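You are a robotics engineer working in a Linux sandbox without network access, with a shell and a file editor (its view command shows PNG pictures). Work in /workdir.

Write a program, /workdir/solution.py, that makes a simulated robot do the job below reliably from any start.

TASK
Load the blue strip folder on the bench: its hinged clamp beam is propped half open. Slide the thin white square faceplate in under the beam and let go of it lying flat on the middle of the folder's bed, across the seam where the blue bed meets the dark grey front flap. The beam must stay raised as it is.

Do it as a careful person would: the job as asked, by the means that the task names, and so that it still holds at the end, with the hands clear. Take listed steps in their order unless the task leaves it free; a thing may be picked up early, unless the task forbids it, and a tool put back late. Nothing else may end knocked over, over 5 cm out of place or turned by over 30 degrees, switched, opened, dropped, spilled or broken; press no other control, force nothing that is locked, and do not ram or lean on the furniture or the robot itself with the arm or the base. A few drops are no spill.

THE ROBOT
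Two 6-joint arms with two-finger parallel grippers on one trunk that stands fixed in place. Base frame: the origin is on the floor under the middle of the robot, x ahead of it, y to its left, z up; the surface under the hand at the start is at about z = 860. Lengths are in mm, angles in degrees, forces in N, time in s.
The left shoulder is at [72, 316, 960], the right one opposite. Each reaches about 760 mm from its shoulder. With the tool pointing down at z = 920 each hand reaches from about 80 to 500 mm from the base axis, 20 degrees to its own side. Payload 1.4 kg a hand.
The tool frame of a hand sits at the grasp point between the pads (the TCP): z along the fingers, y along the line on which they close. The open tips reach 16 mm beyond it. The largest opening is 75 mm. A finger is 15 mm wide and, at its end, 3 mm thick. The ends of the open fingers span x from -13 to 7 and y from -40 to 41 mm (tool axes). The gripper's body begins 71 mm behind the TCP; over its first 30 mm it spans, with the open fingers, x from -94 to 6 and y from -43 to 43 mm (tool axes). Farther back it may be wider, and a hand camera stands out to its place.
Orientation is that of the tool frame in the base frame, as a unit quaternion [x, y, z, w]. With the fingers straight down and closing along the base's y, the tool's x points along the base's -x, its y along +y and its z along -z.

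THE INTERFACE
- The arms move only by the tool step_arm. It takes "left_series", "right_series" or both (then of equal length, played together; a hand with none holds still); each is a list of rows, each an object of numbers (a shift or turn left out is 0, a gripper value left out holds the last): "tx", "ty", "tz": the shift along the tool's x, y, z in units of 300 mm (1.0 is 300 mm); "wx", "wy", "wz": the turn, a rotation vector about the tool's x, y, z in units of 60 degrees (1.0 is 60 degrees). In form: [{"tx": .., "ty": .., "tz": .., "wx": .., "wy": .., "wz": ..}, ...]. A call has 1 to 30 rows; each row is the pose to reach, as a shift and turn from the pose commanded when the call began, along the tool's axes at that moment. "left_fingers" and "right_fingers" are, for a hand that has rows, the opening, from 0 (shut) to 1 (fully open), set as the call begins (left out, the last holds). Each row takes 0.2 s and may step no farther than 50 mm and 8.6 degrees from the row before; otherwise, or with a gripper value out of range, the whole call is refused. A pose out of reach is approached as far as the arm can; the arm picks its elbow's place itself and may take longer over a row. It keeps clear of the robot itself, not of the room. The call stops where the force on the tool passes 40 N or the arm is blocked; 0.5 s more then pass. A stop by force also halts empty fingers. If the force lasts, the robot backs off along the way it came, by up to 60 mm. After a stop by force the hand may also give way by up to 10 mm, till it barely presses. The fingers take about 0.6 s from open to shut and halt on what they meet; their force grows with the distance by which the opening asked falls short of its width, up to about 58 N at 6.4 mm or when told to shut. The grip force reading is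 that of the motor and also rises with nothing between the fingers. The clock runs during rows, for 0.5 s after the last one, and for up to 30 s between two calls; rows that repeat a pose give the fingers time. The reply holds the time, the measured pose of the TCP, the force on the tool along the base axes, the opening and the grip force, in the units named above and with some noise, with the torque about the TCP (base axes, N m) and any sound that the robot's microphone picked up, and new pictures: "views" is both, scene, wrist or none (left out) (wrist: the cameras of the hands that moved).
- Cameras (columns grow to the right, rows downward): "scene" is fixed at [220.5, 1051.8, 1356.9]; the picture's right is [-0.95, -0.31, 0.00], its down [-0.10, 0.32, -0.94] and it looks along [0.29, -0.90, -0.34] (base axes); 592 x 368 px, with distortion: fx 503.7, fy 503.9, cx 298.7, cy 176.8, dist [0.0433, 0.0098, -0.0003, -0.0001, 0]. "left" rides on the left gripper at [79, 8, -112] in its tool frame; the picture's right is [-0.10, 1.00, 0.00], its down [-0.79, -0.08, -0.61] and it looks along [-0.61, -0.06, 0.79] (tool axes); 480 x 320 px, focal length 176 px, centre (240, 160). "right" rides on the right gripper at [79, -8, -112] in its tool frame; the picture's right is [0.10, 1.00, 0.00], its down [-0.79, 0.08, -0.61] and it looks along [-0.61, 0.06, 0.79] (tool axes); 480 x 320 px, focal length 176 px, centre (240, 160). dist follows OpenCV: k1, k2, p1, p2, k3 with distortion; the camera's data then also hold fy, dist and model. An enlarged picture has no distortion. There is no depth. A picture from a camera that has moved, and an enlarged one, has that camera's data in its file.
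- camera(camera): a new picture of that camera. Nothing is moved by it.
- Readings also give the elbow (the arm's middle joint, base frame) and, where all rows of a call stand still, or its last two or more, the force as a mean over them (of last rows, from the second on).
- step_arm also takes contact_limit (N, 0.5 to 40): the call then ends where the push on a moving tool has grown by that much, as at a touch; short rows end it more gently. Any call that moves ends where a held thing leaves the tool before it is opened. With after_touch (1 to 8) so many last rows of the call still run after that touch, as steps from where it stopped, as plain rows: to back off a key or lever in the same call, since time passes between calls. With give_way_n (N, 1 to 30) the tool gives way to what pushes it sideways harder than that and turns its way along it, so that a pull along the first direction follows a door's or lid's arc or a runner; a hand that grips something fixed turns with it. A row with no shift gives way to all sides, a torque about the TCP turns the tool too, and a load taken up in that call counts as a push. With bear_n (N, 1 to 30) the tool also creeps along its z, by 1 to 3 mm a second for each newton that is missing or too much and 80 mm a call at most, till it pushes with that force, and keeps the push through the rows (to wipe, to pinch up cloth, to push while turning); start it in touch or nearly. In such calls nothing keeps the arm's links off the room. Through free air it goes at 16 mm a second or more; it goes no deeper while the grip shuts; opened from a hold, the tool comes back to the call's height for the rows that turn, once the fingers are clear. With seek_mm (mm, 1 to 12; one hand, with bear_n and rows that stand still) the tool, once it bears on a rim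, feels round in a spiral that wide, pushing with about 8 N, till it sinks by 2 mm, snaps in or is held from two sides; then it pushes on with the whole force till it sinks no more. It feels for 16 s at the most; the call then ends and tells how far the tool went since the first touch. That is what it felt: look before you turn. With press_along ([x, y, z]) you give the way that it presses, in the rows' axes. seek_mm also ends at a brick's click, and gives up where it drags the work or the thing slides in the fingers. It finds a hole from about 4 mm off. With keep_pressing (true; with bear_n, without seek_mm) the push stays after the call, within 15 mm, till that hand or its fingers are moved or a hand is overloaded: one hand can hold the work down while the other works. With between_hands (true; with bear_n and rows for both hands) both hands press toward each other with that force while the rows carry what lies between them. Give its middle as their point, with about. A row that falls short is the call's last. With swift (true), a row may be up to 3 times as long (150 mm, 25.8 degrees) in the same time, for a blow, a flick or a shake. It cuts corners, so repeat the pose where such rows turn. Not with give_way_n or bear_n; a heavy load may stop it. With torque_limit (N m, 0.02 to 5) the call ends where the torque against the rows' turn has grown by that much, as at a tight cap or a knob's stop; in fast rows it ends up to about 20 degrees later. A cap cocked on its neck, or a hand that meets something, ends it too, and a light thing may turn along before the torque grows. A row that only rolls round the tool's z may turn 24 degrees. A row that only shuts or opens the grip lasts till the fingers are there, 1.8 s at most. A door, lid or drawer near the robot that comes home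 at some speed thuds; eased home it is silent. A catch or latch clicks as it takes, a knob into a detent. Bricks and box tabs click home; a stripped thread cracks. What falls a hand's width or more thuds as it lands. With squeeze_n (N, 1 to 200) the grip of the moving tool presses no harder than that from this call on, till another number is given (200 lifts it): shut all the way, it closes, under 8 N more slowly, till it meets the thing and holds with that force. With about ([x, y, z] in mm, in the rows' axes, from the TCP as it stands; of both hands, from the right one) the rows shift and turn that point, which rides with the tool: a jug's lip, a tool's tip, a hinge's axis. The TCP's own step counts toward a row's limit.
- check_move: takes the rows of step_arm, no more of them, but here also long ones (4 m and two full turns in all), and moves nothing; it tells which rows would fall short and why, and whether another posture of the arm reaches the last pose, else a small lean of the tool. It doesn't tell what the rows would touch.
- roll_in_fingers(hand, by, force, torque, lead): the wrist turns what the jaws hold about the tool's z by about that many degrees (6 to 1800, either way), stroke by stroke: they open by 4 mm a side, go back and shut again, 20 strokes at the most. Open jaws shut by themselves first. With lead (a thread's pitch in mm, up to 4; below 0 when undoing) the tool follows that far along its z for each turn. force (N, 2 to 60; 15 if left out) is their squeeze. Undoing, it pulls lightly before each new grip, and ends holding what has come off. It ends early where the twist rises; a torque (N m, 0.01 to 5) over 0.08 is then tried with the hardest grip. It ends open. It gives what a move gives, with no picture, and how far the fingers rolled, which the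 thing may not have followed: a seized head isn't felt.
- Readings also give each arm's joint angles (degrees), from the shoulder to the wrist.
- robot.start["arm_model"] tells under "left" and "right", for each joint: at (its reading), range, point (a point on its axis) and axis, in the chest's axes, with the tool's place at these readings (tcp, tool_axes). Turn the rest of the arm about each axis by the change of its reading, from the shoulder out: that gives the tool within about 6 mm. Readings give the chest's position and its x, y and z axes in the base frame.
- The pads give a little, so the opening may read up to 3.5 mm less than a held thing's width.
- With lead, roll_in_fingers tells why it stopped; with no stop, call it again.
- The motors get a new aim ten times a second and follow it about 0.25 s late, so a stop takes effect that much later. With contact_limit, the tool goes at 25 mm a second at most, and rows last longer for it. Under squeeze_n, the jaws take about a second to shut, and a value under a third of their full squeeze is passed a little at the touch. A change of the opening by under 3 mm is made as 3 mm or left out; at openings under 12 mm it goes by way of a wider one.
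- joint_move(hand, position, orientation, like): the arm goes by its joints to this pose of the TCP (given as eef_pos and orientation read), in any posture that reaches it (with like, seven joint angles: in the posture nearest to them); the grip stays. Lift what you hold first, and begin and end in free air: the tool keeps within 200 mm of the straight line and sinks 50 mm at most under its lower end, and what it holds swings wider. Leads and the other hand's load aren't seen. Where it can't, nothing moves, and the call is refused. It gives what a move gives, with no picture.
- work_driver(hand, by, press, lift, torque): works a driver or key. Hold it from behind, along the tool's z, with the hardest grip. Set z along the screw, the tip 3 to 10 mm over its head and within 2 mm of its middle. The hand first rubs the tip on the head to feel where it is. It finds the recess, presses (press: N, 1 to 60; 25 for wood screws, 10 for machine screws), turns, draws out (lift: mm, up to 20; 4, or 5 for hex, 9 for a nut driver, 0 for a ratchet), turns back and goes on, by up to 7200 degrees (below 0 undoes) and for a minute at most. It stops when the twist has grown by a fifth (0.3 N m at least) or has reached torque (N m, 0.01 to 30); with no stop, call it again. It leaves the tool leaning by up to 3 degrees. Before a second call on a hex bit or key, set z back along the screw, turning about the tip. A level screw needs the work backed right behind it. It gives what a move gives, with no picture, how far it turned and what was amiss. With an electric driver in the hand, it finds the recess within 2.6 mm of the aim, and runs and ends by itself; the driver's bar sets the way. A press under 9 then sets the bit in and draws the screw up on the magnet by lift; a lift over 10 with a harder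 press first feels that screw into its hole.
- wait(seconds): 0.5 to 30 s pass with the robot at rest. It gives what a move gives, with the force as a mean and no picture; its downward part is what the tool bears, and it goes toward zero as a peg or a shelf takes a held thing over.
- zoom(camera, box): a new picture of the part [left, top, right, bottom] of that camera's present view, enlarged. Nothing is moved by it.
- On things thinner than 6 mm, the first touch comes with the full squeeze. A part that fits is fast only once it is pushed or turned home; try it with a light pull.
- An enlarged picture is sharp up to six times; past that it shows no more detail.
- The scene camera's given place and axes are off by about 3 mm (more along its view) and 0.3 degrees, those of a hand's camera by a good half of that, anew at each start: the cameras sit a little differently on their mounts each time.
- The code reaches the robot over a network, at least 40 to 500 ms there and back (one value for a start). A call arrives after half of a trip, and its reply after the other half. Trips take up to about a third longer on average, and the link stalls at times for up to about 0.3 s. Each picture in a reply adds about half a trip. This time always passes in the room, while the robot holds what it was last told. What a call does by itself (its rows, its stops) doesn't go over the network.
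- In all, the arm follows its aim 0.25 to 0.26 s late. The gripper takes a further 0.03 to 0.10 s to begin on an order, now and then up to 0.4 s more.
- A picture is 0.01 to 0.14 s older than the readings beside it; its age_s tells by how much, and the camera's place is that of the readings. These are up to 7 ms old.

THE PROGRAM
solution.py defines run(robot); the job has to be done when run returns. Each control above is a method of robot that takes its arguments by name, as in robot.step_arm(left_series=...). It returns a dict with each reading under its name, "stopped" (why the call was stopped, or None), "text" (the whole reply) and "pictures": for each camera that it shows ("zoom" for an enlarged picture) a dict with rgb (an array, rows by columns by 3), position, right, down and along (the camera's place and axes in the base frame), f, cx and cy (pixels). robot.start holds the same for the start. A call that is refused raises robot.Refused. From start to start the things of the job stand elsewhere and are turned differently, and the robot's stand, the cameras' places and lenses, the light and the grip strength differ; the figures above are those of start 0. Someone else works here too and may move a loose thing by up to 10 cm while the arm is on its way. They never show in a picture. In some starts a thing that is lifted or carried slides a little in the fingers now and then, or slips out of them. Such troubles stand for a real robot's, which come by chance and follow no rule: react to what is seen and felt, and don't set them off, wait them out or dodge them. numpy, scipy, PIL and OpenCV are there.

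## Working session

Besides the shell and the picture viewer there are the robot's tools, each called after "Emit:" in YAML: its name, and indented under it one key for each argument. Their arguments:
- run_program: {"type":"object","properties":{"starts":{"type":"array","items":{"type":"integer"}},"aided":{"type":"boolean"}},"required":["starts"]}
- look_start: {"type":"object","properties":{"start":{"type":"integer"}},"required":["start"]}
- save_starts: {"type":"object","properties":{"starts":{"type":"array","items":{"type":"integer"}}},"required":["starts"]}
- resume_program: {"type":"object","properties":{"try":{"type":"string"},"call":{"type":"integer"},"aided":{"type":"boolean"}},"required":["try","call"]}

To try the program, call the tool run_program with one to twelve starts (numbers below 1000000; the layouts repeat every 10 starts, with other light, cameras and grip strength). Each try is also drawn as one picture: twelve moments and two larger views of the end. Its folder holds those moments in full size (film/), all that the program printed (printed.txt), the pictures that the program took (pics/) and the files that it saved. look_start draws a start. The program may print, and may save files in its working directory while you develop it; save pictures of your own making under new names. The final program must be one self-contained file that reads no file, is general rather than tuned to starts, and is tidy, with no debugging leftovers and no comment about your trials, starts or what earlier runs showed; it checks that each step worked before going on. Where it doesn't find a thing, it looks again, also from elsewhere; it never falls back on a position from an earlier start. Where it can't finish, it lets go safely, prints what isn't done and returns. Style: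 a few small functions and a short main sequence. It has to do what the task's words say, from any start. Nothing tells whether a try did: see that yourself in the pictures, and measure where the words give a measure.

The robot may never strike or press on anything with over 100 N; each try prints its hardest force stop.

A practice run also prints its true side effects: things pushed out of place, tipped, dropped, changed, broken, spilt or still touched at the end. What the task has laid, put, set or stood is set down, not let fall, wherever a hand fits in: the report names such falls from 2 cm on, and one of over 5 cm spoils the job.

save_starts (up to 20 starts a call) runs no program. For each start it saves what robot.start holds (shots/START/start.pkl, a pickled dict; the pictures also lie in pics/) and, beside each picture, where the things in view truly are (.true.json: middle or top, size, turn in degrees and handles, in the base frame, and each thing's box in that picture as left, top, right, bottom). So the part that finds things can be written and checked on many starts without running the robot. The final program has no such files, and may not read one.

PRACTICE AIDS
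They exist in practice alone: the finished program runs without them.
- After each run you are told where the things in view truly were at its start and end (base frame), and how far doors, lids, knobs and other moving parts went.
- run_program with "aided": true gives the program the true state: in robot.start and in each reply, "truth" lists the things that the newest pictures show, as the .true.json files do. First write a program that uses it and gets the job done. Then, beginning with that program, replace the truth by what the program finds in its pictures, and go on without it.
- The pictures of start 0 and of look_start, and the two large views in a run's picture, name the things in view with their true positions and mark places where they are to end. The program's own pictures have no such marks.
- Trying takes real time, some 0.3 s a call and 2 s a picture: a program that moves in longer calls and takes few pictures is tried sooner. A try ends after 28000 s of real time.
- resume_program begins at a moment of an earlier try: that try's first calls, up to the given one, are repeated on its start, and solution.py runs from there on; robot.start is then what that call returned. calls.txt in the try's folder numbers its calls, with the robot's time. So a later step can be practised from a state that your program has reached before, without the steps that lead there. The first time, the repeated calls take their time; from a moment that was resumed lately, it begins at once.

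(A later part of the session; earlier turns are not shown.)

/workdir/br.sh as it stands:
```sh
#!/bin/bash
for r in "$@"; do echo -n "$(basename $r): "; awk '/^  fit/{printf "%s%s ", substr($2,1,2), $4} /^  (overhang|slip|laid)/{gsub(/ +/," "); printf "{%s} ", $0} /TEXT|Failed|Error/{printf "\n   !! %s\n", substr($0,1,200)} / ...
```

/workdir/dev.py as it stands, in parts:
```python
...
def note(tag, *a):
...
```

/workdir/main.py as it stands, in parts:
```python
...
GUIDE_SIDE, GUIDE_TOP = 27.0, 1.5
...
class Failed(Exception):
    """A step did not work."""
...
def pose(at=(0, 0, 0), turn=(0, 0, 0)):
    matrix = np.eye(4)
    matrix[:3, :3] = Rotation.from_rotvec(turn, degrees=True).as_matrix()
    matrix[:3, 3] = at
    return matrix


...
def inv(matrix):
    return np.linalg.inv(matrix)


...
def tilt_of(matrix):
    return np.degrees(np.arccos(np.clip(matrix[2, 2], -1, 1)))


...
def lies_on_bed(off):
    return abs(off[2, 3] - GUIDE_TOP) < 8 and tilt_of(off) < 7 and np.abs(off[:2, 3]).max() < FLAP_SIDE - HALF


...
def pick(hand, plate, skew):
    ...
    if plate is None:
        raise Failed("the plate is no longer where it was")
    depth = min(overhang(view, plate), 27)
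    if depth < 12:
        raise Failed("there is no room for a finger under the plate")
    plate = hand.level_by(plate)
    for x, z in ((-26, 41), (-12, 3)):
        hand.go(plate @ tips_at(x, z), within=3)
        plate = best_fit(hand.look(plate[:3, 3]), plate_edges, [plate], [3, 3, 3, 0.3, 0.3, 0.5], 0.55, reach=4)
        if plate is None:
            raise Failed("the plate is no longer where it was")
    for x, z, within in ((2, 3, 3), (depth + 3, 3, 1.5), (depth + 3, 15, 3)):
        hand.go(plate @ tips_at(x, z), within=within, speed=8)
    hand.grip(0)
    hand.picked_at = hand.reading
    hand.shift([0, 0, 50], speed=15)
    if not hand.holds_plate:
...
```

View /workdir/pics/a.png

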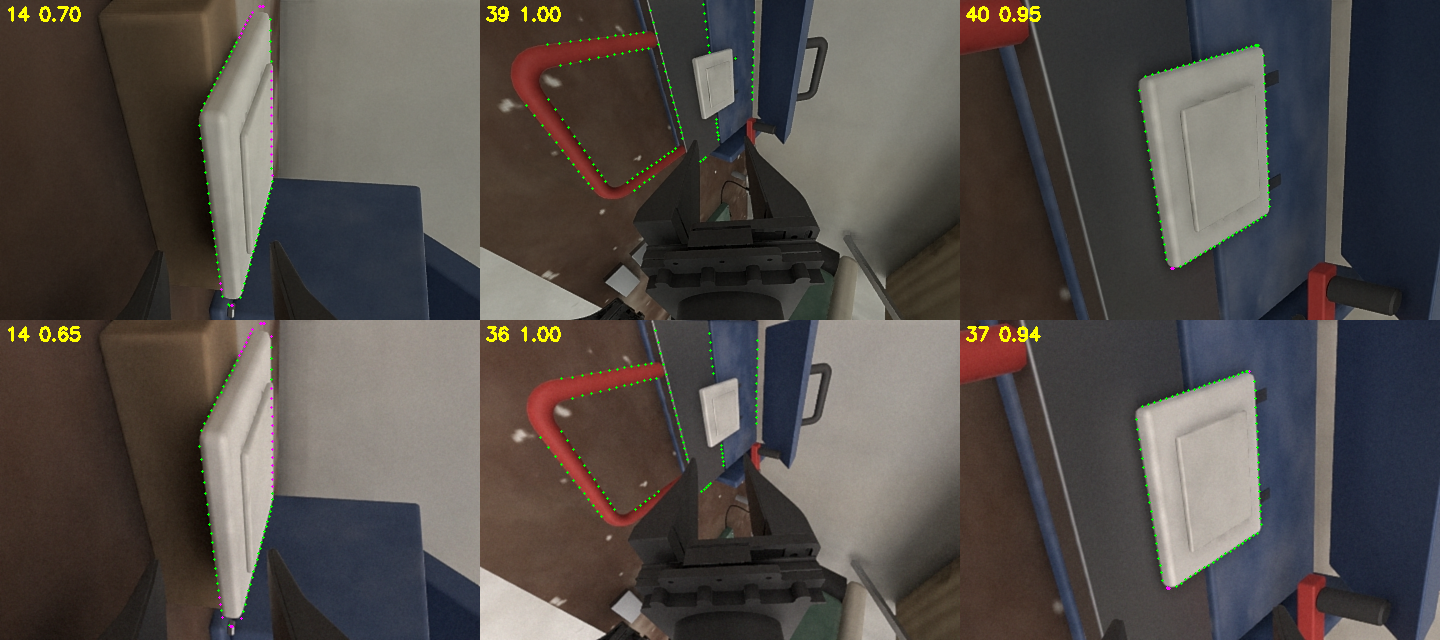

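```bash
cd /workdir && python3 - <<'E'
s=open('main.py').read()
s=s.replace("return abs(off[2, 3] - GUIDE_TOP) < 8 and tilt_of(off) < 7 and","return abs(off[2, 3] - GUIDE_TOP) < 14 and tilt_of(off) < 7 and")
s=s.replace("[3, 3, 3, 0.3, 0.3, 0.5], 0.55, reach=4)","[3, 3, 3, 0.3, 0.3, 0.5], 0.5, reach=4)")
open('main.py','w').write(s)
E
cat > exp.py <<'E'

_S = dict(pick=0, fine=0, held=0, rng=None)
_pick, _bf, _sh, _lay = pick, best_fit, see_held, lay
def pick(hand, plate, skew):
    if _S["rng"] is None: _S["rng"] = np.random.default_rng(int(hand.lens["rgb"].sum()))
    _S["pick"] += 1
    if _S["pick"] == 1:
        a = _S["rng"].uniform(-.6, 3.7); d = 100 * np.array([np.cos(a), np.sin(a), 0]); note("FAULT moved", d)
        plate = plate @ pose(d)
    return _pick(hand, plate, skew)
def best_fit(view, edges_of, guesses, spread, needed, reach=10.0):
    p = _bf(view, edges_of, guesses, spread, needed, reach)
    if spread[0] == 3 and p is not None:
        _S["fine"] += 1
        if _S["fine"] == 2: note("FAULT miss"); p = p @ pose([-30, 0, 0])
        if _S["fine"] == 6:
            r = _S["rng"]; o = pose([-41 - 3, r.uniform(-15, 15), 0], [0, 0, r.uniform(-14, 14)]) @ pose([41, 0, 0])
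            note("FAULT twist", inv(o)); p = p @ o
    return p
def see_held(hand, grip):
    _S["held"] += 1
    if _S["held"] == 1: raise Failed("FAULT abort")
    return _sh(hand, grip)
def lay(hand, folder, grip):
    r = _S["rng"]; o = pose([r.uniform(-12, 10), r.uniform(-16, 16), 0], [0, 0, r.uniform(-10, 10)])
    note("FAULT offset", o)
    return _lay(hand, folder @ o, grip)
E
cat main.py dev.py exp.py > solution.py; python3 -c "import solution"; sed -i 's/overhang|slip|laid/overhang|slip|laid|FAULT/' br.sh
```

```text
(no output)
```

Emit:
run_program:
  starts: [20,21,22,27]
  aided: true

```text
start 20: the program ran to its end; ended at 205 s after 141 calls; force stops 0; side effects: none; picture: runs/010_start20/film.png
truly, at the start (base frame, mm): blank faceplate middle [570.0, 370.0, 899.0], turned 90.0 degrees; folder bed top [620.0, 80.0, 980.0], turned 90.0 degrees; aluminium spacer middle [360.0, -280.0, 866.0], turned -90.0 degrees; aluminium spacer middle [420.0, -280.0, 866.0], turned -90.0 degrees; aluminium spacer middle [480.0, -280.0, 866.0], turned -90.0 degrees; steel strap free end middle [369.0, 380.0, 860.0], turned to 0.0 degrees (shut 0.0, open 110.0); air punch right button middle [490.0, 640.0, 930.0], slid to -0.0 (shut 0.0, open 5.0); steel strap middle [430.0, 380.0, 860.0], turned -90.0 degrees; steel strap free end middle [369.0, 320.0, 860.0], turned to 0.0 degrees (shut 0.0, open 110.0); profile connector middle [370.0, 880.0, 871.0], turned -90.0 degrees; pillar drill chuck guard middle [467.0, -519.0, 1059.0], turned to 0.0 degrees (shut 0.0, open 110.0); steel strap middle [430.0, 320.0, 860.0], turned -90.0 degrees; pillar drill chuck middle [520.0, -520.0, 1051.0], turned to 0.0 degrees (shut 0.0, open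 360.0); air punch ram middle [540.0, 800.0, 994.0], slid to -0.0 (shut 0.0, open 37.0); pillar drill quill middle [520.0, -520.0, 1119.0], slid to -0.0 (shut 0.0, open 65.0); rough packer middle [570.0, 370.0, 877.0], turned 180.0 degrees
truly, at the end (base frame, mm): blank faceplate middle [621.0, 82.0, 985.0], turned 83.0 degrees; folder bed top [620.0, 80.0, 980.0], turned 90.0 degrees; aluminium spacer middle [360.0, -280.0, 866.0], turned -90.0 degrees; aluminium spacer middle [420.0, -280.0, 866.0], turned -90.0 degrees; aluminium spacer middle [480.0, -280.0, 866.0], turned -90.0 degrees; strip folder apron middle [552.0, 80.0, 973.0], turned to -0.0 degrees (shut 0.0, open 100.0); strip folder clamp lock middle [670.0, -19.0, 1027.0], turned to 90.0 degrees (shut 0.0, open 90.0); pillar drill chuck guard middle [467.0, -519.0, 1059.0], turned to 0.0 degrees (shut 0.0, open 110.0); strip folder clamp beam middle [719.0, 80.0, 1045.0], turned to 46.6 degrees (shut 0.0, open 105.0); pillar drill chuck middle [520.0, -520.0, 1051.0], turned to 0.0 degrees (shut 0.0, open 360.0); steel strap free end middle [369.0, 320.0, 860.0], turned to 0.0 degrees (shut 0.0, open 110.0); steel strap middle [430.0, 320.0, 860.0], turned -90.0 degrees; pillar drill quill middle [520.0, -520.0, 1119.0], slid to -0.0 (shut 0.0, open 65.0); safety goggles middle [380.0, -720.0, 897.0], turned -100.0 degrees; steel strap free end middle [369.0, 380.0, 860.0], turned to 0.0 degrees (shut 0.0, open 110.0); steel strap middle [430.0, 380.0, 860.0], turned -90.0 degrees
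truly, parts that move: steel strap free end turns from 0 (shut) to 110 (open) degrees: 0 at the start, 0 to 0 on the way, 0 at the end; air punch right button slides from 0 (shut) to 5 (open) mm: -0 at the start, -0 to -0 on the way, -0 at the end; steel strap free end turns from 0 (shut) to 110 (open) degrees: 0 at the start, 0 to 0 on the way, 0 at the end; pillar drill chuck guard turns from 0 (shut) to 110 (open) degrees: 0 at the start, 0 to 0 on the way, 0 at the end; pillar drill chuck turns from 0 (shut) to 360 (open) degrees: 0 at the start, 0 to 0 on the way, 0 at the end; air punch ram slides from 0 (shut) to 37 (open) mm: -0 at the start, -0 to -0 on the way, -0 at the end; pillar drill quill slides from 0 (shut) to 65 (open) mm: -0 at the start, -0 to -0 on the way, -0 at the end; strip folder apron turns from 0 (shut) to 100 (open) degrees: -0 at the start, -0 to -0 on the way, -0 at the end
Starting over: the plate is no longer where it was.
Starting over: the plate is not in the fingers.
Starting over: FAULT abort.
The plate lies on the bed, 2 mm from the middle of the seam and 7 degrees from square.

start 21: the program ran to its end; ended at 156 s after 130 calls; force stops 0; side effects: none; picture: runs/010_start21/film.png
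truly, at the start (base frame, mm): blank faceplate middle [620.0, 320.0, 899.0], turned 90.0 degrees; folder bed top [670.0, 30.0, 980.0], turned 90.0 degrees; steel strap free end middle [419.0, 330.0, 860.0], turned to 0.0 degrees (shut 0.0, open 110.0); steel strap free end middle [419.0, 270.0, 860.0], turned to 0.0 degrees (shut 0.0, open 110.0); steel strap middle [480.0, 330.0, 860.0], turned -90.0 degrees; steel strap middle [480.0, 270.0, 860.0], turned -90.0 degrees; steel strap free end middle [419.0, 390.0, 860.0], turned to 0.0 degrees (shut 0.0, open 110.0); aluminium spacer middle [410.0, -330.0, 866.0], turned -90.0 degrees; steel strap middle [480.0, 390.0, 860.0], turned -90.0 degrees; aluminium spacer middle [470.0, -330.0, 866.0], turned -90.0 degrees; rough packer middle [620.0, 320.0, 877.0], turned 180.0 degrees; aluminium spacer middle [530.0, -330.0, 866.0], turned -90.0 degrees; profile connector middle [420.0, 577.0, 871.0], turned -90.0 degrees; air punch right button middle [540.0, 590.0, 930.0], slid to -0.0 (shut 0.0, open 5.0); strip folder apron middle [602.0, 30.0, 973.0], turned to -0.0 degrees (shut 0.0, open 100.0); pillar drill chuck guard middle [517.0, -569.0, 1059.0], turned to 0.0 degrees (shut 0.0, open 110.0)
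truly, at the end (base frame, mm): blank faceplate middle [675.0, 33.0, 985.0], turned 91.0 degrees; folder bed top [670.0, 30.0, 980.0], turned 90.0 degrees; aluminium spacer middle [410.0, -330.0, 866.0], turned -90.0 degrees; aluminium spacer middle [470.0, -330.0, 866.0], turned -90.0 degrees; aluminium spacer middle [530.0, -330.0, 866.0], turned -90.0 degrees; strip folder apron middle [602.0, 30.0, 973.0], turned to -0.0 degrees (shut 0.0, open 100.0); strip folder clamp lock middle [720.0, -69.0, 1027.0], turned to 90.0 degrees (shut 0.0, open 90.0); strip folder clamp beam middle [769.0, 30.0, 1045.0], turned to 46.6 degrees (shut 0.0, open 105.0); steel strap free end middle [419.0, 270.0, 860.0], turned to 0.0 degrees (shut 0.0, open 110.0); steel strap middle [480.0, 270.0, 860.0], turned -90.0 degrees; pillar drill chuck guard middle [517.0, -569.0, 1059.0], turned to 0.0 degrees (shut 0.0, open 110.0); pillar drill chuck middle [570.0, -570.0, 1051.0], turned to 0.0 degrees (shut 0.0, open 360.0); steel strap free end middle [419.0, 330.0, 860.0], turned to 0.0 degrees (shut 0.0, open 110.0); steel strap middle [480.0, 330.0, 860.0], turned -90.0 degrees; rough packer middle [620.0, 320.0, 877.0], turned -180.0 degrees; pillar drill quill middle [570.0, -570.0, 1119.0], slid to -0.0 (shut 0.0, open 65.0)
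truly, parts that move: steel strap free end turns from 0 (shut) to 110 (open) degrees: 0 at the start, 0 to 0 on the way, 0 at the end; steel strap free end turns from 0 (shut) to 110 (open) degrees: 0 at the start, 0 to 0 on the way, 0 at the end; steel strap free end turns from 0 (shut) to 110 (open) degrees: 0 at the start, 0 to 0 on the way, 0 at the end; air punch right button slides from 0 (shut) to 5 (open) mm: -0 at the start, -0 to -0 on the way, -0 at the end; strip folder apron turns from 0 (shut) to 100 (open) degrees: -0 at the start, -0 to -0 on the way, -0 at the end; pillar drill chuck guard turns from 0 (shut) to 110 (open) degrees: 0 at the start, 0 to 0 on the way, 0 at the end; air punch ram slides from 0 (shut) to 37 (open) mm: -0 at the start, -0 to -0 on the way, -0 at the end; strip folder clamp beam turns from 0 (shut) to 105 (open) degrees: 46.6 at the start, 46.6 to 46.6 on the way, 46.6 at the end
Starting over: the plate is no longer where it was.
Starting over: the plate is not in the fingers.
Starting over: FAULT abort.
The plate lies on the bed, 5 mm from the middle of the seam and 0 degrees from square.

start 22: the program ran to its end; ended at 131 s after 97 calls; force stops 0; side effects: none; picture: runs/010_start22/film.png
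truly, at the start (base frame, mm): blank faceplate middle [620.0, 320.0, 899.0], turned 90.0 degrees; folder bed top [670.0, 30.0, 980.0], turned 90.0 degrees; steel strap free end middle [419.0, 270.0, 860.0], turned to 0.0 degrees (shut 0.0, open 110.0); steel strap free end middle [419.0, 330.0, 860.0], turned to 0.0 degrees (shut 0.0, open 110.0); steel strap middle [480.0, 270.0, 860.0], turned -90.0 degrees; steel strap middle [480.0, 330.0, 860.0], turned -90.0 degrees; steel strap free end middle [419.0, 390.0, 860.0], turned to 0.0 degrees (shut 0.0, open 110.0); aluminium spacer middle [410.0, -330.0, 866.0], turned -90.0 degrees; steel strap middle [480.0, 390.0, 860.0], turned -90.0 degrees; aluminium spacer middle [470.0, -330.0, 866.0], turned -90.0 degrees; rough packer middle [620.0, 320.0, 877.0], turned 180.0 degrees; air punch right button middle [540.0, 590.0, 930.0], slid to -0.0 (shut 0.0, open 5.0); strip folder apron middle [602.0, 30.0, 973.0], turned to -0.0 degrees (shut 0.0, open 100.0); pillar drill chuck guard middle [517.0, -569.0, 1059.0], turned to 0.0 degrees (shut 0.0, open 110.0); pillar drill chuck middle [570.0, -570.0, 1051.0], turned to 0.0 degrees (shut 0.0, open 360.0); pillar drill quill middle [570.0, -570.0, 1119.0], slid to -0.0 (shut 0.0, open 65.0)
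truly, at the end (base frame, mm): blank faceplate middle [630.0, 320.0, 899.0], turned 90.0 degrees; folder bed top [670.0, 30.0, 980.0], turned 90.0 degrees; aluminium spacer middle [410.0, -330.0, 866.0], turned -90.0 degrees; aluminium spacer middle [470.0, -330.0, 866.0], turned -90.0 degrees; steel strap middle [480.0, 330.0, 860.0], turned -90.0 degrees; steel strap middle [480.0, 390.0, 860.0], turned -90.0 degrees; steel strap free end middle [419.0, 330.0, 860.0], turned to 0.0 degrees (shut 0.0, open 110.0); steel strap middle [480.0, 270.0, 860.0], turned -90.0 degrees; aluminium spacer middle [530.0, -330.0, 866.0], turned -90.0 degrees; steel strap free end middle [419.0, 390.0, 860.0], turned to 0.0 degrees (shut 0.0, open 110.0); steel strap free end middle [419.0, 270.0, 860.0], turned to 0.0 degrees (shut 0.0, open 110.0); rough packer middle [620.0, 320.0, 877.0], turned -180.0 degrees; air punch right button middle [540.0, 590.0, 930.0], slid to -0.0 (shut 0.0, open 5.0); strip folder apron middle [602.0, 30.0, 973.0], turned to -0.0 degrees (shut 0.0, open 100.0); pillar drill chuck guard middle [517.0, -569.0, 1059.0], turned to 0.0 degrees (shut 0.0, open 110.0); pillar drill chuck middle [570.0, -570.0, 1051.0], turned to 0.0 degrees (shut 0.0, open 360.0)
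truly, parts that move: steel strap free end turns from 0 (shut) to 110 (open) degrees: 0 at the start, 0 to 0 on the way, 0 at the end; steel strap free end turns from 0 (shut) to 110 (open) degrees: 0 at the start, 0 to 0 on the way, 0 at the end; steel strap free end turns from 0 (shut) to 110 (open) degrees: 0 at the start, 0 to 0 on the way, 0 at the end; air punch right button slides from 0 (shut) to 5 (open) mm: -0 at the start, -0 to -0 on the way, -0 at the end; strip folder apron turns from 0 (shut) to 100 (open) degrees: -0 at the start, -0 to -0 on the way, -0 at the end; pillar drill chuck guard turns from 0 (shut) to 110 (open) degrees: 0 at the start, 0 to 0 on the way, 0 at the end; pillar drill chuck turns from 0 (shut) to 360 (open) degrees: 0 at the start, 0 to 0 on the way, 0 at the end; pillar drill quill slides from 0 (shut) to 65 (open) mm: -0 at the start, -0 to -0 on the way, -0 at the end
Starting over: the plate is not in the fingers.
Starting over: FAULT abort.
Starting over: the plate is not in the fingers.
Starting over: there is no room for a finger under the plate.
Starting over: there is no room for a finger under the plate.
Not done: the plate is not known to lie on the folder's bed.

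start 27: the program ran to its end; ended at 148 s after 110 calls; force stops 0; side effects: none; picture: runs/010_start27/film.png
truly, at the start (base frame, mm): blank faceplate middle [570.0, 370.0, 899.0], turned 90.0 degrees; folder bed top [620.0, 80.0, 980.0], turned 90.0 degrees; aluminium spacer middle [360.0, -280.0, 866.0], turned -90.0 degrees; aluminium spacer middle [420.0, -280.0, 866.0], turned -90.0 degrees; aluminium spacer middle [480.0, -280.0, 866.0], turned -90.0 degrees; steel strap free end middle [369.0, 440.0, 860.0], turned to 0.0 degrees (shut 0.0, open 110.0); steel strap middle [430.0, 440.0, 860.0], turned -90.0 degrees; air punch right button middle [490.0, 640.0, 930.0], slid to -0.0 (shut 0.0, open 5.0); steel strap free end middle [369.0, 380.0, 860.0], turned to 0.0 degrees (shut 0.0, open 110.0); profile connector middle [370.0, 858.0, 871.0], turned -90.0 degrees; steel strap middle [430.0, 380.0, 860.0], turned -90.0 degrees; pillar drill chuck guard middle [467.0, -519.0, 1059.0], turned to 0.0 degrees (shut 0.0, open 110.0); steel strap free end middle [369.0, 320.0, 860.0], turned to 0.0 degrees (shut 0.0, open 110.0); pillar drill chuck middle [520.0, -520.0, 1051.0], turned to 0.0 degrees (shut 0.0, open 360.0); steel strap middle [430.0, 320.0, 860.0], turned -90.0 degrees; pillar drill quill middle [520.0, -520.0, 1119.0], slid to -0.0 (shut 0.0, open 65.0)
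truly, at the end (base frame, mm): blank faceplate middle [621.0, 82.0, 985.0], turned 91.0 degrees; folder bed top [620.0, 80.0, 980.0], turned 90.0 degrees; aluminium spacer middle [360.0, -280.0, 866.0], turned -90.0 degrees; aluminium spacer middle [420.0, -280.0, 866.0], turned -90.0 degrees; aluminium spacer middle [480.0, -280.0, 866.0], turned -90.0 degrees; strip folder apron middle [552.0, 80.0, 973.0], turned to -0.0 degrees (shut 0.0, open 100.0); strip folder clamp lock middle [670.0, -19.0, 1027.0], turned to 90.0 degrees (shut 0.0, open 90.0); pillar drill chuck guard middle [467.0, -519.0, 1059.0], turned to 0.0 degrees (shut 0.0, open 110.0); strip folder clamp beam middle [719.0, 80.0, 1045.0], turned to 46.6 degrees (shut 0.0, open 105.0); pillar drill chuck middle [520.0, -520.0, 1051.0], turned to 0.0 degrees (shut 0.0, open 360.0); steel strap free end middle [369.0, 320.0, 860.0], turned to 0.0 degrees (shut 0.0, open 110.0); steel strap middle [430.0, 320.0, 860.0], turned -90.0 degrees; pillar drill quill middle [520.0, -520.0, 1119.0], slid to -0.0 (shut 0.0, open 65.0); safety goggles middle [380.0, -720.0, 897.0], turned -100.0 degrees; steel strap free end middle [369.0, 380.0, 860.0], turned to 0.0 degrees (shut 0.0, open 110.0); steel strap middle [430.0, 380.0, 860.0], turned -90.0 degrees
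truly, parts that move: steel strap free end turns from 0 (shut) to 110 (open) degrees: 0 at the start, 0 to 0 on the way, 0 at the end; air punch right button slides from 0 (shut) to 5 (open) mm: -0 at the start, -0 to -0 on the way, -0 at the end; steel strap free end turns from 0 (shut) to 110 (open) degrees: 0 at the start, 0 to 0 on the way, 0 at the end; pillar drill chuck guard turns from 0 (shut) to 110 (open) degrees: 0 at the start, 0 to 0 on the way, 0 at the end; steel strap free end turns from 0 (shut) to 110 (open) degrees: 0 at the start, 0 to 0 on the way, 0 at the end; pillar drill chuck turns from 0 (shut) to 360 (open) degrees: 0 at the start, 0 to 0 on the way, 0 at the end; pillar drill quill slides from 0 (shut) to 65 (open) mm: -0 at the start, -0 to -0 on the way, -0 at the end; strip folder apron turns from 0 (shut) to 100 (open) degrees: -0 at the start, -0 to -0 on the way, -0 at the end
Starting over: the plate is no longer where it was.
Starting over: the plate is not in the fingers.
Starting over: FAULT abort.
The plate lies on the bed, 2 mm from the middle of the seam and 1 degrees from square.
```

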